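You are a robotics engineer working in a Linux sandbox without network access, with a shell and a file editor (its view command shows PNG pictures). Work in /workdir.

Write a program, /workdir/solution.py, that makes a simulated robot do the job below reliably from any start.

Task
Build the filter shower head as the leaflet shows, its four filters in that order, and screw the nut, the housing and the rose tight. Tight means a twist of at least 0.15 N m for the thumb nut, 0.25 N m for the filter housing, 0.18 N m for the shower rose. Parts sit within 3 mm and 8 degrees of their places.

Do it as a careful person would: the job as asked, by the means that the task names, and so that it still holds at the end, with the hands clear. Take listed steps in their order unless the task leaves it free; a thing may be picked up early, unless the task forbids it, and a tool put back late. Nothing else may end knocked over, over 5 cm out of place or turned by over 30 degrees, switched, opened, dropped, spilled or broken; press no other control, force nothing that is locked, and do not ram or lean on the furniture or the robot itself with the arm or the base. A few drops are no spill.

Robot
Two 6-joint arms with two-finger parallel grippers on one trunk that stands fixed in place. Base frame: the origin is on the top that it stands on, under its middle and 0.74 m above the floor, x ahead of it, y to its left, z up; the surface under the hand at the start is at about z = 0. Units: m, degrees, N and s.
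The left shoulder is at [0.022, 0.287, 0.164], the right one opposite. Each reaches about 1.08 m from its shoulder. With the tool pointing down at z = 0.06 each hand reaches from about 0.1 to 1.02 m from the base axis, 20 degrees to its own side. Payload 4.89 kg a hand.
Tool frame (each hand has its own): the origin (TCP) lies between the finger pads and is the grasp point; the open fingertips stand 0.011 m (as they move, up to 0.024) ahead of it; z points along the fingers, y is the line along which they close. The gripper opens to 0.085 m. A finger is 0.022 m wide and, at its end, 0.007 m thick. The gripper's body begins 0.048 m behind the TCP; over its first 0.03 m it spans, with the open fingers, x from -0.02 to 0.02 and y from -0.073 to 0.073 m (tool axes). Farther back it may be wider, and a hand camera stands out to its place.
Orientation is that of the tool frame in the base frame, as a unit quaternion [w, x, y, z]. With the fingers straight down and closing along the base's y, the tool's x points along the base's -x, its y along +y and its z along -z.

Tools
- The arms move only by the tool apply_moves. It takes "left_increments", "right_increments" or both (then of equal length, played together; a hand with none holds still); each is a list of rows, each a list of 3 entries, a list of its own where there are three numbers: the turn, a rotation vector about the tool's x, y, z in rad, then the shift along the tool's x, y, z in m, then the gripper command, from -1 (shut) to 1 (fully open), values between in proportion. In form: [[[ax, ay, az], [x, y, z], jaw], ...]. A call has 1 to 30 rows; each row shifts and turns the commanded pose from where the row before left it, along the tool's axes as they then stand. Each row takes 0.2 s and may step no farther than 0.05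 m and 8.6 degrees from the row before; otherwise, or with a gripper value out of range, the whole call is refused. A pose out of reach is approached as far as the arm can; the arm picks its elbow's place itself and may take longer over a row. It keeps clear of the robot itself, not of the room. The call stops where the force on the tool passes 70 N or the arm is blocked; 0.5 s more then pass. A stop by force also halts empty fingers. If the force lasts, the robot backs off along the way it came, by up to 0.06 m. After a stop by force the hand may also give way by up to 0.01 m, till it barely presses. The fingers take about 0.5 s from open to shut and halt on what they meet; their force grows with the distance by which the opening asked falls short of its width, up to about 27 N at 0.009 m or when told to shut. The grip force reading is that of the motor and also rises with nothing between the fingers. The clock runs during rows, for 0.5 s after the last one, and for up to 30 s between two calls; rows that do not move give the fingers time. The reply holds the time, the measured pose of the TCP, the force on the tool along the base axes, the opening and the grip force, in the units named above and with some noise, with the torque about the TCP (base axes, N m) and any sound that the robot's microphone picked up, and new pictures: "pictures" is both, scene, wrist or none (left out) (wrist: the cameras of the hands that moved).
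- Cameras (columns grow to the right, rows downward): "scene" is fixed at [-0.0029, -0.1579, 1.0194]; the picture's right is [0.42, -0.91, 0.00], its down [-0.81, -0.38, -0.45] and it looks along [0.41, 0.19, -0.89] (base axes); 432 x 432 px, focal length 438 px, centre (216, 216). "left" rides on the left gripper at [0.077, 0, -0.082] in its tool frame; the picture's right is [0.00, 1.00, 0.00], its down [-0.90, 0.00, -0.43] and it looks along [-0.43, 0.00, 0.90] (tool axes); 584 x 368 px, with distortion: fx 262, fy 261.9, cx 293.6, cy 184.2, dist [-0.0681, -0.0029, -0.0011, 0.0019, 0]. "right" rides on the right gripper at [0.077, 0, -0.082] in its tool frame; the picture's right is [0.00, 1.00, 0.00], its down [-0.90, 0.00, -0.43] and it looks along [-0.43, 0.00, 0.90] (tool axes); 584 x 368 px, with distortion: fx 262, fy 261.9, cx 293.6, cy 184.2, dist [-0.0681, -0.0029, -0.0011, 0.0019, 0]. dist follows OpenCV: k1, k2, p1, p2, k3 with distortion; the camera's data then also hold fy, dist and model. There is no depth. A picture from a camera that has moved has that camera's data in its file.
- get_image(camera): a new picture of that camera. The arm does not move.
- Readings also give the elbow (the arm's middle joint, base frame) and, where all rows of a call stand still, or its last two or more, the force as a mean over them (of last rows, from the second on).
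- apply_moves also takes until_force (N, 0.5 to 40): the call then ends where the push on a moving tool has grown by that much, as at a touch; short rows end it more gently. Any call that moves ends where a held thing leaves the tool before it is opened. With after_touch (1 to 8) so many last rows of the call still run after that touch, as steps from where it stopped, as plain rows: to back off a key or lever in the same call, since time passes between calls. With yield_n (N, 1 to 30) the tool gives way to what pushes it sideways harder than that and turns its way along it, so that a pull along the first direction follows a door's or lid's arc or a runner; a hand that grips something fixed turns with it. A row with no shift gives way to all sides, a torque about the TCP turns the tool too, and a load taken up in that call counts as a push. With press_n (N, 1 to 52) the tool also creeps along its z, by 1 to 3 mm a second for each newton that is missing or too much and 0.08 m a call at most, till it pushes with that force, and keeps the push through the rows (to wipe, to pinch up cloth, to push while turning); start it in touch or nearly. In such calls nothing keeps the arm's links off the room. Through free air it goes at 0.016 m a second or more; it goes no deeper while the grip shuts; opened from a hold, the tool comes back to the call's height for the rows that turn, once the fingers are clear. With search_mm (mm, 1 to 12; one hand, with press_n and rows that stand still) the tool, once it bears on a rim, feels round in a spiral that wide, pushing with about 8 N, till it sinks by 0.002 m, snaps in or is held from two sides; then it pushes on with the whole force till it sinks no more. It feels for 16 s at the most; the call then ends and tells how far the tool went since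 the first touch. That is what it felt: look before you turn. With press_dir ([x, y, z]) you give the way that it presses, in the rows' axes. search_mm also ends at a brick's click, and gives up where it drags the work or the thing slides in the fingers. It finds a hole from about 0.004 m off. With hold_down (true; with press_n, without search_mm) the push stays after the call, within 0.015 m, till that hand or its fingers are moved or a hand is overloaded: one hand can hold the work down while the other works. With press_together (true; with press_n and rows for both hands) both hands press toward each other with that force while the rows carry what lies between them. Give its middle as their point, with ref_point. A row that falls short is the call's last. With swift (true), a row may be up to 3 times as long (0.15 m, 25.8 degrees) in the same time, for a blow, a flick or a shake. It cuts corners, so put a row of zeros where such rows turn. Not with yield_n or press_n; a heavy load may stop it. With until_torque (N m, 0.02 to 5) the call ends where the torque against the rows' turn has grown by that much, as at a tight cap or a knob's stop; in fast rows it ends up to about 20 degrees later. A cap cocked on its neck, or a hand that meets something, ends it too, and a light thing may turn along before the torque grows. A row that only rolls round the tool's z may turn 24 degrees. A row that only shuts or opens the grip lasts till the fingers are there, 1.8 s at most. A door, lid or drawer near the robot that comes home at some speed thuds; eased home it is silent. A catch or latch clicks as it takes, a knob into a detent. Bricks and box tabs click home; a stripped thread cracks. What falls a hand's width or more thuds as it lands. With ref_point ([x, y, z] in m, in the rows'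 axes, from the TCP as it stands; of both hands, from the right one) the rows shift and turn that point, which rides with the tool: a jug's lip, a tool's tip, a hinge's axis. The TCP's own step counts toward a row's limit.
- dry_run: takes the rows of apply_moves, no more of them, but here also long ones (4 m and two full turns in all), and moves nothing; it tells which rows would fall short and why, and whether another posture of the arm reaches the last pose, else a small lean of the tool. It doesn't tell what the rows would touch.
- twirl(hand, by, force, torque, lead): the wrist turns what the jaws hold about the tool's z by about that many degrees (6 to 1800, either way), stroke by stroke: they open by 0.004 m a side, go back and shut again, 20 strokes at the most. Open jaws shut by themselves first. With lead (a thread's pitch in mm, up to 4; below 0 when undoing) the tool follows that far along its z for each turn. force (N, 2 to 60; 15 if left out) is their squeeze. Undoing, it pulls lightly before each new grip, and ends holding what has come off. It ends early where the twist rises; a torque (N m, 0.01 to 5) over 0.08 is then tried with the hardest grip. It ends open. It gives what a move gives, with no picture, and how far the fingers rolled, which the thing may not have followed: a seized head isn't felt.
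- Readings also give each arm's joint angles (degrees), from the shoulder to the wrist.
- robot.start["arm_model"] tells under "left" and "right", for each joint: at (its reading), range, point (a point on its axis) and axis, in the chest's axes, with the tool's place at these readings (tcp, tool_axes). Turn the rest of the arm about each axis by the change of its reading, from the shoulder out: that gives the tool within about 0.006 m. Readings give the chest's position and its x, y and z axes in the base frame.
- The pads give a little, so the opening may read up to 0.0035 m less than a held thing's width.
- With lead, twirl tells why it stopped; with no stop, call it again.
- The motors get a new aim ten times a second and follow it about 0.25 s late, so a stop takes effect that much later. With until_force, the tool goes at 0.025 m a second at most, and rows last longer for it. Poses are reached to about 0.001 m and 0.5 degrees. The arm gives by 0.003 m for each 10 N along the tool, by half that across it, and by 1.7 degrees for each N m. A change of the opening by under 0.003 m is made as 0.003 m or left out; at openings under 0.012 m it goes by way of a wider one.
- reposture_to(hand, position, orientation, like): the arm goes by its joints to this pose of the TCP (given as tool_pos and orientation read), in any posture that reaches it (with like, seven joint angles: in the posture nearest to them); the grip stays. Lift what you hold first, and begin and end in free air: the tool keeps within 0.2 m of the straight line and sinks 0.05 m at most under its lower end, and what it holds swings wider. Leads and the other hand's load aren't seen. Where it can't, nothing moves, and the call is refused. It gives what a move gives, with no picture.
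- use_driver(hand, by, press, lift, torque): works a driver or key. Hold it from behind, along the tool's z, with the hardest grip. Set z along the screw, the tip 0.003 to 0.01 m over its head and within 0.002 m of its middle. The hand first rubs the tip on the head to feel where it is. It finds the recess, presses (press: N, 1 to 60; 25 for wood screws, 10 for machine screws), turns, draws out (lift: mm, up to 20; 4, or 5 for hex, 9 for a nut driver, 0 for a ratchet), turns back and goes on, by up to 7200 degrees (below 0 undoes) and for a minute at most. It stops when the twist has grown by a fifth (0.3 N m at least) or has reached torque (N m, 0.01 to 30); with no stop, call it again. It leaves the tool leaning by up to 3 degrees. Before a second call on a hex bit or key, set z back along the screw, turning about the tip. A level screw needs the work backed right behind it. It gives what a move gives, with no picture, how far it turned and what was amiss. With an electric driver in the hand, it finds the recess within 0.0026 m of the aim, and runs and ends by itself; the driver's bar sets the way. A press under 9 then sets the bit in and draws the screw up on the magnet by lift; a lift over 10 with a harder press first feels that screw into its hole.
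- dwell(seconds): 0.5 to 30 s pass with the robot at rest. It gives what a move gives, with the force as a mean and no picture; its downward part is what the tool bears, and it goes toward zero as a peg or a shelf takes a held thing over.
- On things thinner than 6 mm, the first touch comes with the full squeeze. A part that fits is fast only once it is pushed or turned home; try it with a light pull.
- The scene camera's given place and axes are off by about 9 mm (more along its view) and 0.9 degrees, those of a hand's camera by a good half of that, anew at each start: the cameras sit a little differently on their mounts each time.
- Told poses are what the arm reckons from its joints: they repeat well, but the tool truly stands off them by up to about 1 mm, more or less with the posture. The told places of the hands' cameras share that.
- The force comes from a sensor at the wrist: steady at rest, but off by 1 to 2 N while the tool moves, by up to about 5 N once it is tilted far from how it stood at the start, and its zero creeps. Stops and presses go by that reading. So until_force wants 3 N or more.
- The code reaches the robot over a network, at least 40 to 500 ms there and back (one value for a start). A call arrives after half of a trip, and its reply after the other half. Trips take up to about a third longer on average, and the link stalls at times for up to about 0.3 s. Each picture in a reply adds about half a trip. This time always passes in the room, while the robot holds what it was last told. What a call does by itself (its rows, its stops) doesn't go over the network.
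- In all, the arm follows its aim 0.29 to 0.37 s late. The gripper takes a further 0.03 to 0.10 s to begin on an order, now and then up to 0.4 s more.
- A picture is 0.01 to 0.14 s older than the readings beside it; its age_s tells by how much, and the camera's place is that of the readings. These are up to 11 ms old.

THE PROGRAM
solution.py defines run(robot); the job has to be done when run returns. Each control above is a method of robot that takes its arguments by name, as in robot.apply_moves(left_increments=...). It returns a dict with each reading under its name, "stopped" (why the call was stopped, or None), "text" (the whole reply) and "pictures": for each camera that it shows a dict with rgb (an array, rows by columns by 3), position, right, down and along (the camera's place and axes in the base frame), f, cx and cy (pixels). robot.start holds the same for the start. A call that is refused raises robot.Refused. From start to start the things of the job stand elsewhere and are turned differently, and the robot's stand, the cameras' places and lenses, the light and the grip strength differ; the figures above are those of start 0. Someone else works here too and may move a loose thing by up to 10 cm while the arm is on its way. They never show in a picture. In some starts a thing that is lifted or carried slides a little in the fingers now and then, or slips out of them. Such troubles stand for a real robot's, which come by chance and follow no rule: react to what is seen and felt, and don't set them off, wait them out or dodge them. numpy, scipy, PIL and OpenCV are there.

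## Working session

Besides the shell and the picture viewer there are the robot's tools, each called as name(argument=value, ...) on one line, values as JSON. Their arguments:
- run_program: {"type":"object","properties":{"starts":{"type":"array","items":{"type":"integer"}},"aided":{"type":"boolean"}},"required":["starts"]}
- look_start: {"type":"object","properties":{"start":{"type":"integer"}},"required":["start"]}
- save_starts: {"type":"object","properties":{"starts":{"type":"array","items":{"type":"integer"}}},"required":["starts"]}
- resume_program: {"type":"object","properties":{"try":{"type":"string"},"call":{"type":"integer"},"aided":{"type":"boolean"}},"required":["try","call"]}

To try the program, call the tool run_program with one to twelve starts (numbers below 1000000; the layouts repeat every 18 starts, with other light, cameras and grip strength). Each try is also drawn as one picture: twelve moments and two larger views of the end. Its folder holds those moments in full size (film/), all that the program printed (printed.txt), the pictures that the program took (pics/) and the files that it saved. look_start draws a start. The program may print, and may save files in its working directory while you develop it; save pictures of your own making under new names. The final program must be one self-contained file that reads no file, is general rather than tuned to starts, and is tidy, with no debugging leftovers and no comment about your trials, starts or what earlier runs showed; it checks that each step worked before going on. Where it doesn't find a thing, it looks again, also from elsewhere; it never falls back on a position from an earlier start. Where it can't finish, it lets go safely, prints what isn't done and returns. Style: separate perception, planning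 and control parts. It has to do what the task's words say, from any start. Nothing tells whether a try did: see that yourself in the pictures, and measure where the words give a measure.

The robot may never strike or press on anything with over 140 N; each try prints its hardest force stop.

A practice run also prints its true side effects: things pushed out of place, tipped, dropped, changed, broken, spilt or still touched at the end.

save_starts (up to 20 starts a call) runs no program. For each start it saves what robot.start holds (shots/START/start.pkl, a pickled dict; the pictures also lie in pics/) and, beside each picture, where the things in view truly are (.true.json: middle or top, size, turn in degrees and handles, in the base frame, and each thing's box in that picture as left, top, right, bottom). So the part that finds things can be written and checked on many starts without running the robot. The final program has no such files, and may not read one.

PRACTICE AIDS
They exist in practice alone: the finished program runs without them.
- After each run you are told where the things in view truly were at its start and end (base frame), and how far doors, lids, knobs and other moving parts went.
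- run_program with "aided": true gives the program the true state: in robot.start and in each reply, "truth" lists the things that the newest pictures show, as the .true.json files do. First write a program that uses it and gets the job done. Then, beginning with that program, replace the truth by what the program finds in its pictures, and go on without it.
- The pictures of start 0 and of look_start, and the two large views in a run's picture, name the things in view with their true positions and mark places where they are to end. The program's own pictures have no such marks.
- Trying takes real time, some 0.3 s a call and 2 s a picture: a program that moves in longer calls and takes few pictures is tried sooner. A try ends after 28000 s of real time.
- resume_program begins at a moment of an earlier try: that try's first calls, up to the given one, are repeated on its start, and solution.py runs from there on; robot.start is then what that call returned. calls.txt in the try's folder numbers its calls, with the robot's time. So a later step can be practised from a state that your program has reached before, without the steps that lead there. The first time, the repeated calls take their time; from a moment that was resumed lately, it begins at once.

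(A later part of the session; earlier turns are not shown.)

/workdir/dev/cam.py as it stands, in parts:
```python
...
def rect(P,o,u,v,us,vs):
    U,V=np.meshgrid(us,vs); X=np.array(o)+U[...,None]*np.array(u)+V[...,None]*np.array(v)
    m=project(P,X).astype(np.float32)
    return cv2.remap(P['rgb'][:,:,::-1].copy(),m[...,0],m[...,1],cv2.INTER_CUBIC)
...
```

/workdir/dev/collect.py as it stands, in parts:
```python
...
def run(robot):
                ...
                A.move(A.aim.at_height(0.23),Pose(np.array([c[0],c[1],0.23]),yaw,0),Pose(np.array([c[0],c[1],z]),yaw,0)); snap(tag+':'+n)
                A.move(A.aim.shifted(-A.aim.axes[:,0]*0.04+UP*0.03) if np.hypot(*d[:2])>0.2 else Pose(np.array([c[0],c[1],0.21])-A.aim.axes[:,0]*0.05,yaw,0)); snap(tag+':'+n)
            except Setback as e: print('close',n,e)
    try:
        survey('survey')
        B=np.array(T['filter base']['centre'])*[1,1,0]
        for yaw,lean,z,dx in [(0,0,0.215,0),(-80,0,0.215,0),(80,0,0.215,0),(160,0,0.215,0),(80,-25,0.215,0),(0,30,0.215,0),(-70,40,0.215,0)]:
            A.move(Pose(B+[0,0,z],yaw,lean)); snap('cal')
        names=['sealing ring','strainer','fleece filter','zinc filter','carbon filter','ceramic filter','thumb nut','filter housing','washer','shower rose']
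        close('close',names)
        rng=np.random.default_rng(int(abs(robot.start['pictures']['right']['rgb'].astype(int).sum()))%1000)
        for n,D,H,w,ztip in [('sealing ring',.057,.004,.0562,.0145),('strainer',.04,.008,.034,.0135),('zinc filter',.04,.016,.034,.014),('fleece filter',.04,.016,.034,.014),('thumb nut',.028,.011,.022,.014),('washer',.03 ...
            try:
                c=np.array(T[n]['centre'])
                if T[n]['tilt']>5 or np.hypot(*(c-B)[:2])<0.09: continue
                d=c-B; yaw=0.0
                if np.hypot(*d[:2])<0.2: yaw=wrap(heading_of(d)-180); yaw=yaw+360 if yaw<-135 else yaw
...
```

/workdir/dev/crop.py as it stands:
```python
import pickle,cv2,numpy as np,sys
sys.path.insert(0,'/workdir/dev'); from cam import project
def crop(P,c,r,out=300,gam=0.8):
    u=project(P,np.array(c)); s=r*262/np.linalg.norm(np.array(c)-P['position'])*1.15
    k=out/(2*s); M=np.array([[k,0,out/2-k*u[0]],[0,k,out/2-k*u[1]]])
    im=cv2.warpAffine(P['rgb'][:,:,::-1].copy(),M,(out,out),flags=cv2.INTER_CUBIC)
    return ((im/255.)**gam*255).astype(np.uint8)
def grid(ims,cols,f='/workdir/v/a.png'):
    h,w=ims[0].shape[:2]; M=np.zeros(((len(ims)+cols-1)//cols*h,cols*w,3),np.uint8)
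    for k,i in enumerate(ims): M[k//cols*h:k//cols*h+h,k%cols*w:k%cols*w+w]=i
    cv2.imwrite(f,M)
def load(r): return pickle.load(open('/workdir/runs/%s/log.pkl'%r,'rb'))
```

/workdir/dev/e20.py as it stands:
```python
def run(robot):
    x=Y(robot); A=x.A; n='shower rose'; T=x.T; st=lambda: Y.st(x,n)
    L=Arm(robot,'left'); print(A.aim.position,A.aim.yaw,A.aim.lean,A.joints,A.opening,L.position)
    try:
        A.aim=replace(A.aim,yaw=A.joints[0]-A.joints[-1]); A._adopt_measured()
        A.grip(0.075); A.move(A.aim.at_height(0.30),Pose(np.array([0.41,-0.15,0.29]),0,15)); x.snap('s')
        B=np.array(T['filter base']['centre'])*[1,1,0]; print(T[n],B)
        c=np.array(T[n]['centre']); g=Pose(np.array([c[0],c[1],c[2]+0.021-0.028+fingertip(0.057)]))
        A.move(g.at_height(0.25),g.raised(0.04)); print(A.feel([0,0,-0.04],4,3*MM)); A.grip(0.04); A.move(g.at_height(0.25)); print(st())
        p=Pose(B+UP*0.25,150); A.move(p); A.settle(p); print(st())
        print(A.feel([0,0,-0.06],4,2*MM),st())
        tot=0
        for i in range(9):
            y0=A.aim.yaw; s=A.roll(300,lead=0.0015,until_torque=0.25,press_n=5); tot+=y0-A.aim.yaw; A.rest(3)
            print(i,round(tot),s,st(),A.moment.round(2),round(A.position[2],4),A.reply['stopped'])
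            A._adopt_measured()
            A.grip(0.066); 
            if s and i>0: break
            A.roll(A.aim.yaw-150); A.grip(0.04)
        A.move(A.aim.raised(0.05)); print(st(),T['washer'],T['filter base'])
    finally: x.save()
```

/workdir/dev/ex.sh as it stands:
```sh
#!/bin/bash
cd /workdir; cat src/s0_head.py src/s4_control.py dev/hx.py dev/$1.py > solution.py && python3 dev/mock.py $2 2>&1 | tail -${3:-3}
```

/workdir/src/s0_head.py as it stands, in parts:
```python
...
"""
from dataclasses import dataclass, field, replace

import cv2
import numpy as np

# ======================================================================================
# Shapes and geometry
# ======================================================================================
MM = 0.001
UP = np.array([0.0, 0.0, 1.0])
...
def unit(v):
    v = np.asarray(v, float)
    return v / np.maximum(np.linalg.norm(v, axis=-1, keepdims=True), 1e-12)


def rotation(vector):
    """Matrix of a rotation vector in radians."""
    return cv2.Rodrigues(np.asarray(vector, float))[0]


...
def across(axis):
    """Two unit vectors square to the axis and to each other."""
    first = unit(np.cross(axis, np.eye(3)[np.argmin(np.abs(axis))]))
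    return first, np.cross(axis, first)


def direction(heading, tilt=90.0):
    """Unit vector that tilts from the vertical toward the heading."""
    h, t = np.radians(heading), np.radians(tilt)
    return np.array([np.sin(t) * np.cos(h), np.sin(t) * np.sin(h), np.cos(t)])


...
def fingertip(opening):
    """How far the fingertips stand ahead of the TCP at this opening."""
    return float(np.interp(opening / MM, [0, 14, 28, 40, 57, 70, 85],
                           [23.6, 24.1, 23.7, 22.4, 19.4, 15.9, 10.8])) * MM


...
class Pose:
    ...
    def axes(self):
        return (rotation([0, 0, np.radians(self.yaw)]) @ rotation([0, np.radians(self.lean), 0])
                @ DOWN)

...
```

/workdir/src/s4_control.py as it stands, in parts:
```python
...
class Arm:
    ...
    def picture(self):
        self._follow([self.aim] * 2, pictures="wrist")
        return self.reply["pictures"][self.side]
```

View /workdir/v/a.png

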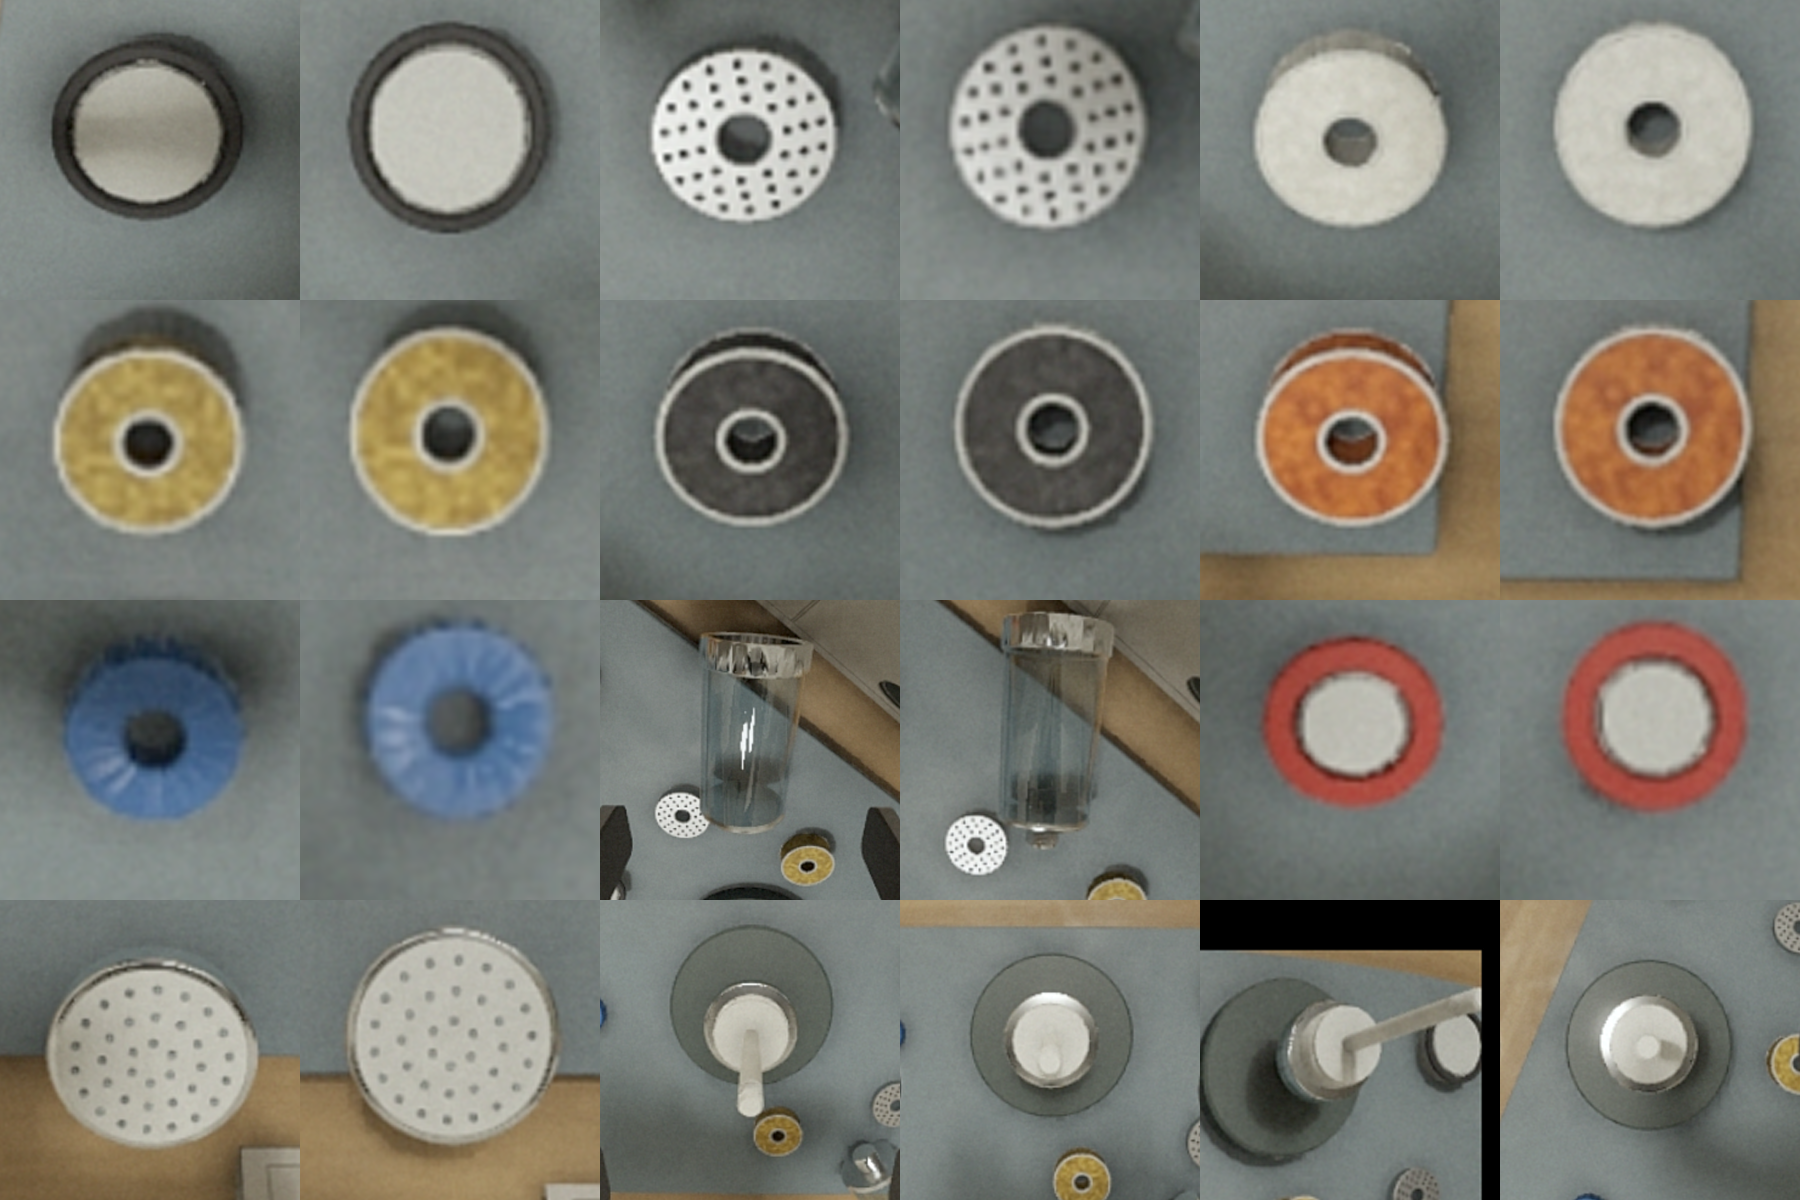

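```bash
cd /workdir; python3 - <<'E'
import sys,glob; sys.path.insert(0,'/workdir/dev')
from crop import *
ims=[]
for r in sorted(glob.glob('runs/02[01]*')):
    l=load(r[5:]); seen=set()
    for e in l:
        if e['tag'].startswith('close'):
            n=e['tag'].split(':')[1]; t=e['truth'].get(n)
            if t and (n in('shower rose',) and t['tilt']>5 or n!='filter housing' and 20<t['tilt']<160 or n in('thumb nut','strainer') and t['tilt']>160):
                key=(n,t['tilt'])
                if key in seen: continue
                seen.add(key)
                im=crop(e['P'],t['centre'],max(t['size'])*0.62+0.006,250); cv2.putText(im,'%s %s t%d z%d'%(r[-3:],n[:8],t['tilt'],t['centre'][2]*1000),(3,12),0,0.45,(0,255,255),1); ims.append(im)
print(len(ims)); grid(ims[:28],7)
E
ls runs/003_start0/*.pkl runs/01[2-7]*/*.pkl | tr '\n' ' '
```

```text
19
runs/003_start0/baseside0.pkl runs/003_start0/baseside1.pkl runs/003_start0/baseside2.pkl runs/003_start0/basetop.pkl runs/003_start0/carbon.pkl runs/003_start0/ceramic.pkl runs/003_start0/fleece.pkl runs/003_start0/housing.pkl runs/003_start0/nut.pkl runs/003_start0/rose.pkl runs/003_start0/sealing.pkl runs/003_start0/strainer.pkl runs/003_start0/washer.pkl runs/003_start0/zinc.pkl runs/012_start5/carbon.pkl runs/012_start5/ceramic.pkl runs/012_start5/fleece.pkl runs/012_start5/ringlow.pkl runs/012_start5/ringon.pkl runs/012_start5/ringtop.pkl runs/012_start5/strainer.pkl runs/012_start5/zinc.pkl runs/013_start5/n0.pkl runs/013_start5/n1.pkl runs/013_start5/n2.pkl runs/014_start5/h0.pkl runs/014_start5/h1.pkl runs/014_start5/h2.pkl runs/014_start5/h3.pkl runs/014_start5/h4.pkl runs/014_start5/l0.pkl runs/014_start5/l1.pkl runs/014_start5/l2.pkl runs/014_start5/l3.pkl runs/014_start5/l4.pkl runs/016_start5/w0.pkl runs/016_start5/w1.pkl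 runs/016_start5/w2.pkl runs/016_start5/w3.pkl runs/017_start5/g0.pkl runs/017_start5/g1.pkl runs/017_start5/g2.pkl runs/017_start5/side.pkl 
```

View /workdir/v/a.png

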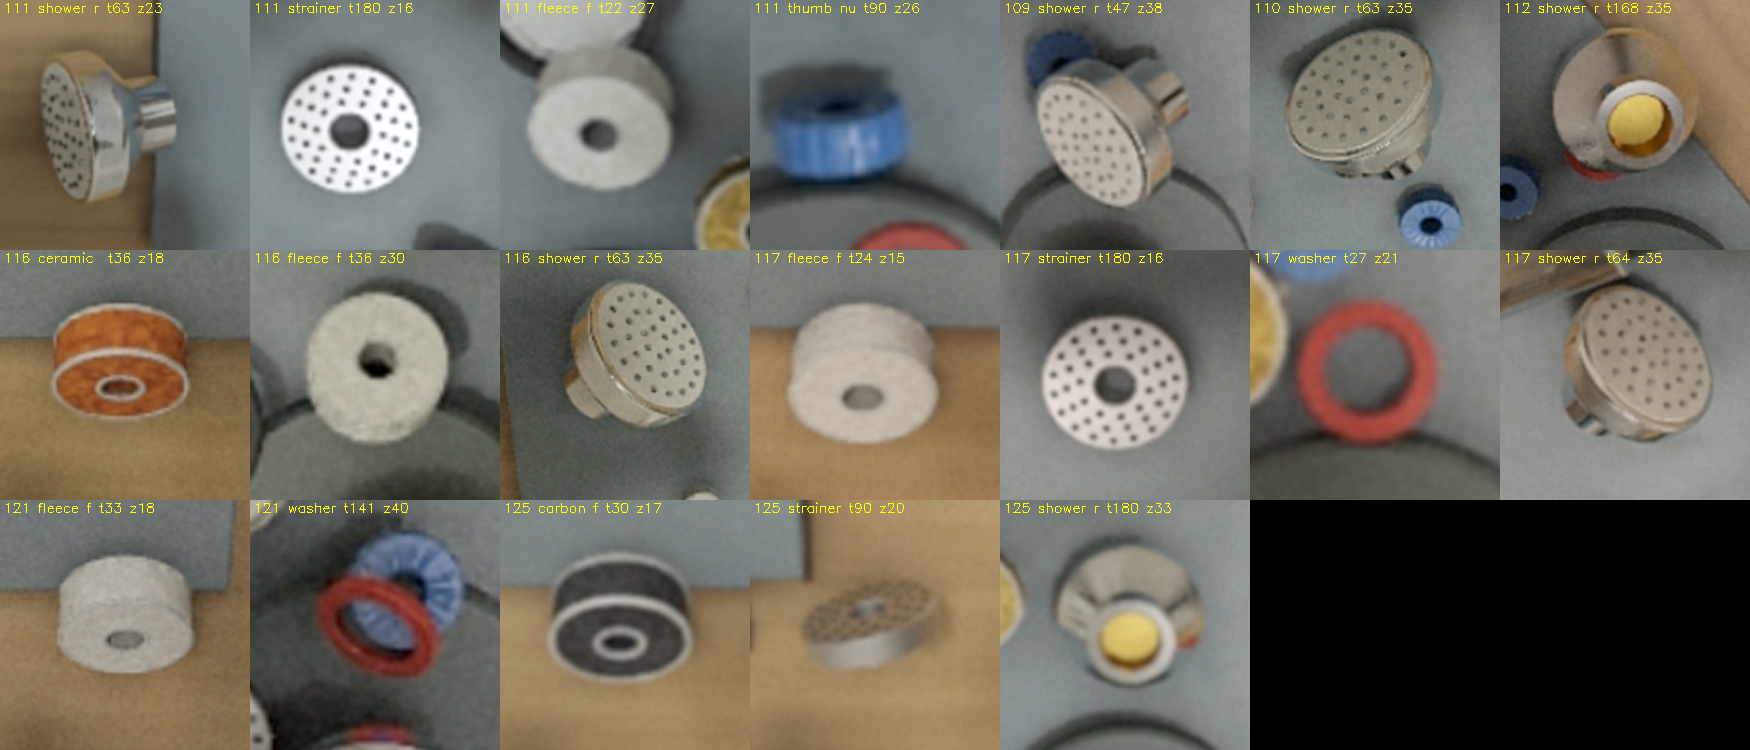

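```bash
cd /workdir; python3 - <<'E'
import sys,glob; sys.path.insert(0,'/workdir/dev')
from crop import *
import cam
def side(P,c,z0,z1,hw=0.065,s=4):
    d=np.array(c)-P['position']; d[2]=0; d/=np.linalg.norm(d); u=np.array([d[1],-d[0],0])
    us=np.arange(-hw,hw,0.001/s); vs=np.arange(z1,z0,-0.001/s)
    im=cam.rect(P,[c[0],c[1],0],u,[0,0,1],us,vs); im=((im/255.)**0.7*255).astype(np.uint8)
    for z in np.arange(np.ceil(z0*100)/100,z1,0.01):
        y=int((z1-z)*1000*s); cv2.line(im,(0,y),(12,y),(0,255,255),1); cv2.putText(im,'%d'%round(z*1000),(14,y+4),0,0.4,(0,255,255),1)
    for x in range(-60,61,10): cv2.line(im,(int((hw*1000+x)*s),0),(int((hw*1000+x)*s),10),(0,255,255),1)
    print(P['position'].round(3)); return im
ims=[]
for f in ('003_start0/baseside0','003_start0/baseside2','016_start5/w3','017_start5/side'):
    P=cam.load('runs/%s.pkl'%f); ims.append(side(P,[0.325,-0.06,0],0.0,0.23))
grid(ims,4)
E
python3 - <<'E'
import sys; sys.path.insert(0,'/workdir/dev')
from crop import *
import cam
grid([cam.load('runs/%s.pkl'%f)['rgb'][:,:,::-1] for f in ('014_start5/h0','014_start5/h2','014_start5/h4','014_start5/l1','016_start5/w1','016_start5/w3','017_start5/side','012_start5/ringon','012_start5/ceramic')],3,'/workdir/v/b.png')
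E
```

```text
[ 0.325 -0.165  0.247]
[ 0.326 -0.223  0.184]
[ 0.25  -0.06   0.317]
[ 0.4   -0.003  0.268]
```

View /workdir/v/a.png

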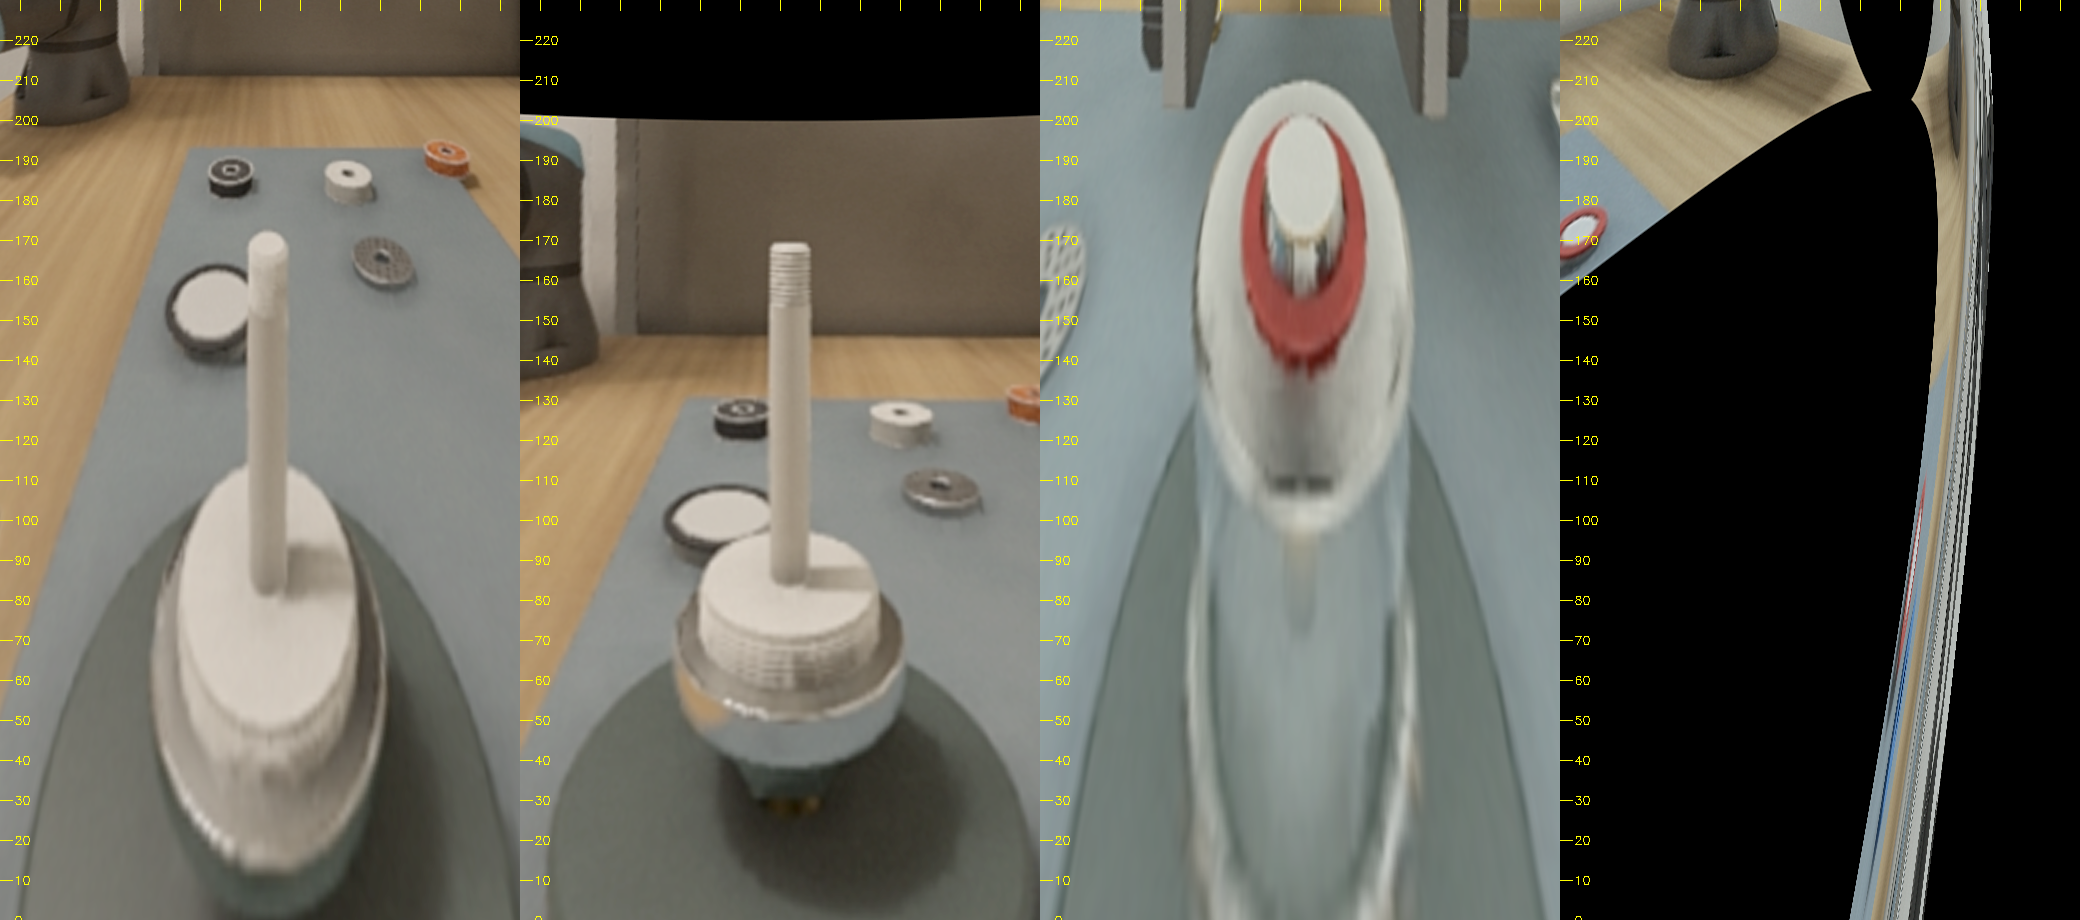

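View /workdir/v/b.png

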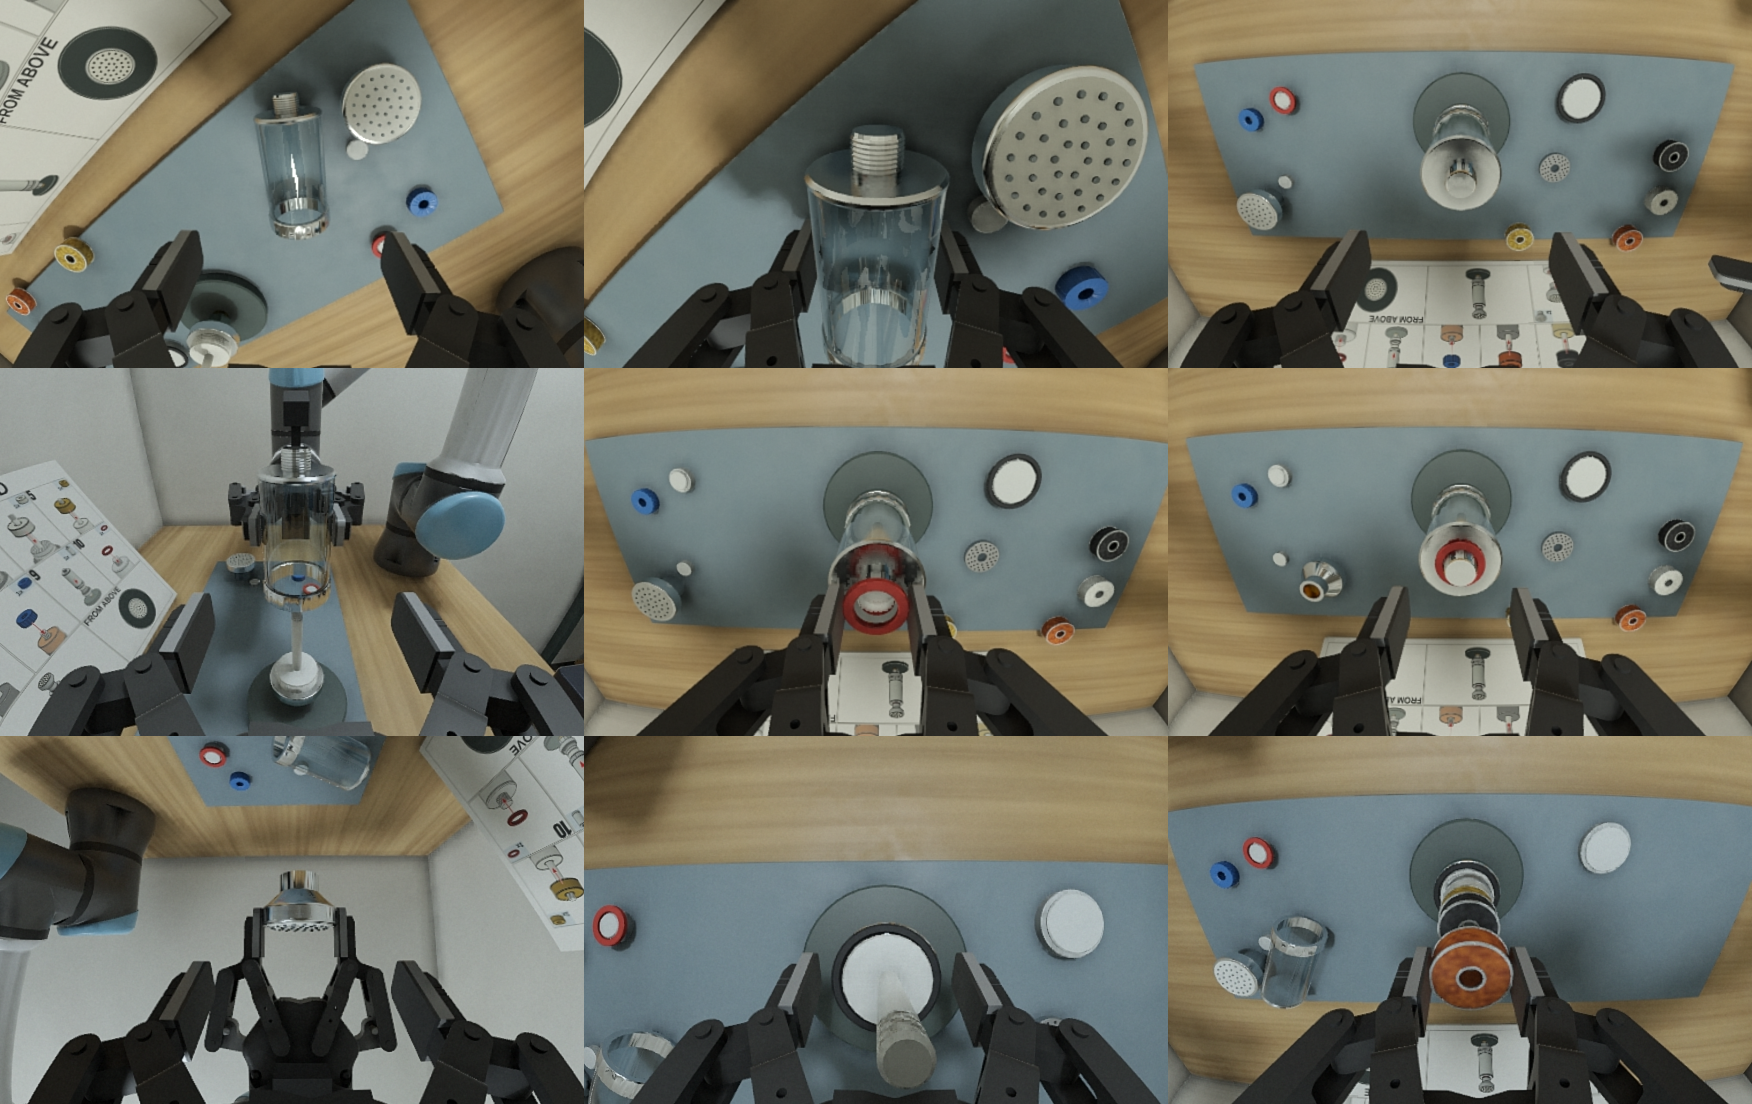

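```bash
cd /workdir; python3 - <<'E'
s=open('src/s0_head.py').read()
s=s.replace("from dataclasses import dataclass, field, replace\n\nimport cv2\nimport numpy as np\n","from dataclasses import dataclass, field, replace\nfrom functools import cached_property, lru_cache\n\nimport cv2\nimport numpy as np\nfrom scipy.optimize import least_squares\n")
open('src/s0_head.py','w').write(s)
E
cat > src/s1_shapes.py <<'E'


class Shape:
    """A solid of revolution.

    An outline lists its corners as (radius, height, surface) in millimetres: outward along
    the bottom, up, and inward along the top. The surface runs to the next corner.
    """

    CELL = 0.5 * MM

    def __init__(self, *outlines):
        self.outlines = outlines
        self.sides = [(np.array(a[:2]) * MM, np.array(b[:2]) * MM, a[2])
                      for outline in outlines for a, b in zip(outline, outline[1:] + outline[:1])]
        self.corners = np.array([side[0] for side in self.sides])
        self.radius, self.top = self.corners.max(axis=0)
        self.bottom = self.corners[:, 1].min()
        self.size = float(np.linalg.norm(self.corners, axis=1).max())

    def joined(self, other, height):
        """This shape with another one on the same axis."""
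        return Shape(*self.outlines, *([(r, h + height / MM, surface) for r, h, surface in outline]
                                       for outline in other.outlines))

    def depth(self, axis):
        """How far the lowest point lies under the origin."""
        rise = np.asarray(axis)[..., 2:]
        return (np.sqrt(np.maximum(1 - rise ** 2, 0)) * self.corners[:, 0]
                - rise * self.corners[:, 1]).max(axis=-1)

    @cached_property
    def _distances(self):
        """Signed distances to the surface, on a grid of heights and radii."""
        half = int(np.ceil((self.size + 10 * MM) / self.CELL))
        solid = np.zeros((2 * half + 1, half + 1), np.uint8)
        for outline in self.outlines:
            corners = np.array([corner[:2] for corner in outline]) * MM / self.CELL + [0, half]
            cv2.fillPoly(solid, [np.round(corners).astype(np.int32)], 1)
        outside, inside = (cv2.distanceTransform(m, cv2.DIST_L2, 5) for m in (1 - solid, solid))
        return (outside - np.maximum(inside - 1, 0)) * self.CELL

    def distance(self, radii, heights):
        half = self._distances.shape[1] - 1
        column, row = radii / self.CELL, heights / self.CELL + half
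        near_column, near_row = np.clip(column, 0, half), np.clip(row, 0, 2 * half)
        return (self._distances[np.round(near_row).astype(int), np.round(near_column).astype(int)]
                + np.hypot(column - near_column, row - near_row) * self.CELL)

    @lru_cache(maxsize=None)
    def sight(self, tilt, distance):
        """What an eye sees of the shape from this far away and this far off its axis.

        Returns points on the edges, the edges' directions there, and for each surface some
        points on it. They are in axes whose z is the shape's axis and whose x faces the eye.
        """
        eye = direction(0, tilt) * distance

        def around(profile, angles):
            return np.stack([profile[..., 0] * np.cos(angles), profile[..., 0] * np.sin(angles),
                             profile[..., 1] * np.ones_like(angles)], axis=-1)

        def seen(points):
            steps = np.arange(1.5 * MM, 2 * self.size, 1.5 * MM)[:, None, None]
            ray = points + unit(eye - points) * steps
            return self.distance(np.hypot(ray[..., 0], ray[..., 1]), ray[..., 2]).min(0) >= 0

        spacing = self.radius / 7
        edges, tangents, patches = [], [], {}
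        for start, end, surface in self.sides:
            length = np.linalg.norm(end - start)
            normal = np.array([end[1] - start[1], start[0] - end[0]]) / length
            if start[0] > 0:
                angles = np.linspace(0, 2 * np.pi, int(2 * np.pi * start[0] / spacing) + 4, False)
                edges.append(around(start, angles))
                tangents.append(around(np.array([1.0, 0.0]), angles + np.pi / 2))
            if normal[0] > 0.3 and length > spacing:
                line = np.linspace(start, end, int(length / spacing) + 2)[1:-1]
                grazing = line[0, 0] - normal[1] / normal[0] * (eye[2] - line[0, 1])
                for sign in (1, -1) if abs(grazing) < eye[0] else ():
                    angles = np.full(len(line), sign * np.arccos(grazing / eye[0]))
                    edges.append(around(line, angles))
                    tangents.append(around((end - start) / length, angles))
            if surface:
                count = int(np.pi * (start[0] + end[0]) * length / spacing ** 2 / 2) + 1
                angles = np.arange(count) * np.pi * (3 - np.sqrt(5))
                points = around(np.linspace(0.8 * start + 0.2 * end, 0.2 * start + 0.8 * end,
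                                            count), angles)
                facing = (around(normal, angles) * unit(eye - points)).sum(axis=1) > 0.4
                patches.setdefault(surface, []).extend(points[facing & seen(points)])
        edges, tangents = np.concatenate(edges), np.concatenate(tangents)
        visible = seen(edges)
        return (edges[visible].astype(np.float32), tangents[visible].astype(np.float32),
                {name: np.array(points, np.float32) for name, points in patches.items() if points})


def tube(bore, diameter, height, surface, wall=None):
    r, big, h = bore / 2, diameter / 2, height / 2
    return Shape([(r, -h, surface), (big, -h, wall or surface), (big, h, surface), (r, h, None)])


def cartridge(filling):
    """A filter: a filling between white rims."""
    return Shape([(5.7, -8, None), (7.2, -8, filling), (18.5, -8, None), (20, -8, filling),
                  (20, 8, None), (18.5, 8, filling), (7.2, 8, None), (5.7, 8, None)])


@dataclass(frozen=True, eq=False)
class Kind:
    """A part of the shower head. Its seat is the height of its middle over the board."""
    name: str
    shape: Shape
    seat: float = 0.0
    two_sided: bool = True


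BASE = Kind("filter base", Shape([
    (0, 0, None), (58, 0, None), (58, 10, "foot"), (14, 10, None), (14, 42, None),
    (28.5, 42, None), (28.5, 56, None), (22, 56, "white"), (22, 68, "white"), (5, 68, None),
    (5, 152, "white"), (0, 152, None)]), two_sided=False)
RING = Kind("sealing ring", tube(46.5, 57, 4, "black"), 58 * MM)
STRAINER = Kind("strainer", tube(11.4, 40, 8, "mesh"), 72 * MM)
FLEECE = Kind("fleece filter", tube(11.4, 40, 16, "white"), 84 * MM)
ZINC = Kind("zinc filter", cartridge("yellow"), 100 * MM)
CARBON = Kind("carbon filter", cartridge("black"), 116 * MM)
CERAMIC = Kind("ceramic filter", cartridge("orange"), 132 * MM)
NUT = Kind("thumb nut", tube(10, 28, 11, "blue"), 145.5 * MM)
HOUSING = Kind("filter housing", Shape([
    (23, -57.5, None), (27.5, -57.5, None), (27.5, -44, None), (26.5, 40, None), (27, 43.5, None),
    (10.5, 43.5, None), (10.5, 57.5, None), (0, 57.5, None), (0, 40, None), (23, 40, None)]),
    117.5 * MM, two_sided=False)
WASHER = Kind("washer", tube(22, 32, 4, "red"), 163 * MM)
ROSE = Kind("shower rose", Shape([
    (0, -9, "yellow"), (10.5, -9, None), (10.5, -21, None), (15, -21, None), (15, -7, None),
    (29, 7, None), (29, 20, None), (27, 21, "dotted"), (0, 21, None)]), 186 * MM, two_sided=False)
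LEAFLET_ORDER = (RING, STRAINER, FLEECE, ZINC, CARBON, CERAMIC, NUT, HOUSING, WASHER, ROSE)


@dataclass(frozen=True, eq=False)
class Body:
    """A shape in its place, with how well the pictures bear that out."""
    shape: Shape
    position: np.ndarray
    axis: np.ndarray = field(default_factory=UP.copy)
    match: float = 0.0

    @property
    def lowest(self):
        return float(self.position[2] - self.shape.depth(self.axis))

    def distance(self, points):
        offsets = points - self.position
        heights = offsets @ self.axis
        radii = np.sqrt(np.maximum((offsets ** 2).sum(axis=-1) - heights ** 2, 0))
        return self.shape.distance(radii, heights)

    def hull(self):
        """Points on the circles that bound it."""
        first, second = across(self.axis)
        angles = np.linspace(0, 2 * np.pi, 16, False)[:, None]
        spokes = np.cos(angles) * first + np.sin(angles) * second
        return np.concatenate([self.position + h * self.axis + r * spokes
                               for r, h in self.shape.corners])


def hand_boxes(opening):
    """The gripper as boxes (lower corner, upper corner) in its own axes."""
    gap, tip = opening / 2 / MM, fingertip(opening) / MM
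    finger = [((-11, gap, tip - 8), (11, gap + 7.5, tip)),
              ((-11, gap, tip - 45), (11, gap + 15, tip - 8)),
              ((-19, gap * 0.5, -60), (19, gap + 33, tip - 45))]
    mirrored = [((x0, -y1, z0), (x1, -y0, z1)) for (x0, y0, z0), (x1, y1, z1) in finger]
    body = [((-20, -45, -78), (20, 45, -48)), ((-40, -45, -170), (40, 45, -78)),
            ((40, -25, -115), (100, 25, -72))]
    return np.array(finger + mirrored + body) * MM
E
cat > src/s2_view.py <<'E'


# ======================================================================================
# Perception
# ======================================================================================

class View:
    """A picture of the hand camera with the lens's distortion taken out."""

    SIZE = (660, 410)

    def __init__(self, picture, tool_position, tool_axes, opening, camera):
        self.tool_position, self.tool_axes, self.opening = tool_position, tool_axes, opening
        self.camera = camera
        self.told_position = np.array(picture["position"], float)
        self.told_axes = np.array([picture[name] for name in ("right", "down", "along")], float).T
        self.focal, self.middle = picture["f"], np.array(self.SIZE) / 2
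        lens = np.array([[picture["f"], 0, picture["cx"]],
                         [0, picture.get("fy", picture["f"]), picture["cy"]], [0, 0, 1]])
        ideal = np.array([[self.focal, 0, self.middle[0]], [0, self.focal, self.middle[1]],
                          [0, 0, 1]])
        maps = cv2.initUndistortRectifyMap(lens, np.array(picture.get("dist", np.zeros(5)), float),
                                           None, ideal, self.SIZE, cv2.CV_32FC1)
        rgb = np.asarray(picture["rgb"], np.float32)
        self.rgb = np.clip(cv2.remap(rgb, *maps, cv2.INTER_CUBIC, None, cv2.BORDER_REPLICATE), 0, 255)
        self._framed = cv2.erode(cv2.remap(np.ones(rgb.shape[:2], np.uint8), *maps, cv2.INTER_NEAREST),
                                 np.ones((5, 5), np.uint8), borderValue=0)
        self.place(camera.mount)

    def place(self, mount):
        """Sets the camera's pose, given how it sits on its mount."""
        self.position = self.told_position + self.told_axes @ mount[:3]
        self.axes = self.told_axes @ rotation(mount[3:])
        self.__dict__.pop("clear", None)

    def project(self, points):
        local = (points - self.position) @ self.axes
        return local[..., :2] / np.maximum(local[..., 2:], 0.01) * self.focal + self.middle

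    def on_level(self, pixels, height):
        """Where the rays through these pixels meet a level plane."""
        flat = (np.asarray(pixels, float) - self.middle) / self.focal
        rays = np.concatenate([flat, np.ones_like(flat[..., :1])], axis=-1) @ self.axes.T
        return self.position + rays * (height - self.position[2]) / np.minimum(rays[..., 2:], -0.05)

    def cover(self, mask, points):
        """Blanks the outline of some points in a mask."""
        cv2.fillConvexPoly(mask, cv2.convexHull(np.round(self.project(points)).astype(np.int32)), 0)

    @cached_property
    def clear(self):
        """1 where the picture shows the room, 0 on the fingers and outside the frame."""
        mask = self._framed.copy()
        for low, high in hand_boxes(self.opening)[:7]:
            corners = np.array(np.meshgrid(*zip(low, high))).reshape(3, -1).T
            self.cover(mask, self.tool_position + corners @ self.tool_axes.T)
        return mask

    def shows(self, points):
        return sample(self.clear, self.project(np.atleast_2d(points))[None])[0] > 0

    @cached_property
    def edges(self):
        """Edges as vectors at twice their angle, of length about 1 on the crest of a clear one."""
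        shade = cv2.GaussianBlur(np.sqrt(self.rgb + 4), (0, 0), 0.7)
        dx, dy = (cv2.Sobel(shade, cv2.CV_32F, *order, scale=1 / 8) for order in ((1, 0), (0, 1)))
        energy = (dx * dx + dy * dy).sum(axis=2)
        doubled = np.dstack([(dx * dx - dy * dy).sum(axis=2), 2 * (dx * dy).sum(axis=2)])
        crest = cv2.GaussianBlur(cv2.dilate(energy, np.ones((3, 3), np.uint8)), (0, 0), 1.0)
        return doubled / (crest + 0.06)[..., None]

    @lru_cache(maxsize=16)
    def blurred_edges(self, blur):
        return cv2.GaussianBlur(self.edges, (0, 0), blur) * np.hypot(1, blur) if blur else self.edges


def sample(image, pixels):
    pixels = np.ascontiguousarray(pixels, np.float32)
    return cv2.remap(image, pixels, None, cv2.INTER_LINEAR)
E
python3 - <<'E'
import pickle,numpy as np
for s in (0,1,2,3):
    st=pickle.load(open('/workdir/shots/%d/start.pkl'%s,'rb')); P=st['pictures']['right']; print({k:v for k,v in P.items() if k in('f','fy','cx','cy','dist')},P['rgb'].shape)
E
```

```text
{'f': 262.0, 'cx': 293.6, 'cy': 184.2, 'fy': 261.9, 'dist': array([-0.0681, -0.0029, -0.0011,  0.0019,  0.    ])} (368, 584, 3)
{'f': 262.0, 'cx': 293.6, 'cy': 184.2, 'fy': 261.9, 'dist': array([-0.0681, -0.0029, -0.0011,  0.0019,  0.    ])} (368, 584, 3)
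{'f': 262.0, 'cx': 293.6, 'cy': 184.2, 'fy': 261.9, 'dist': array([-0.0681, -0.0029, -0.0011,  0.0019,  0.    ])} (368, 584, 3)
{'f': 262.0, 'cx': 293.6, 'cy': 184.2, 'fy': 261.9, 'dist': array([-0.0681, -0.0029, -0.0011,  0.0019,  0.    ])} (368, 584, 3)
```

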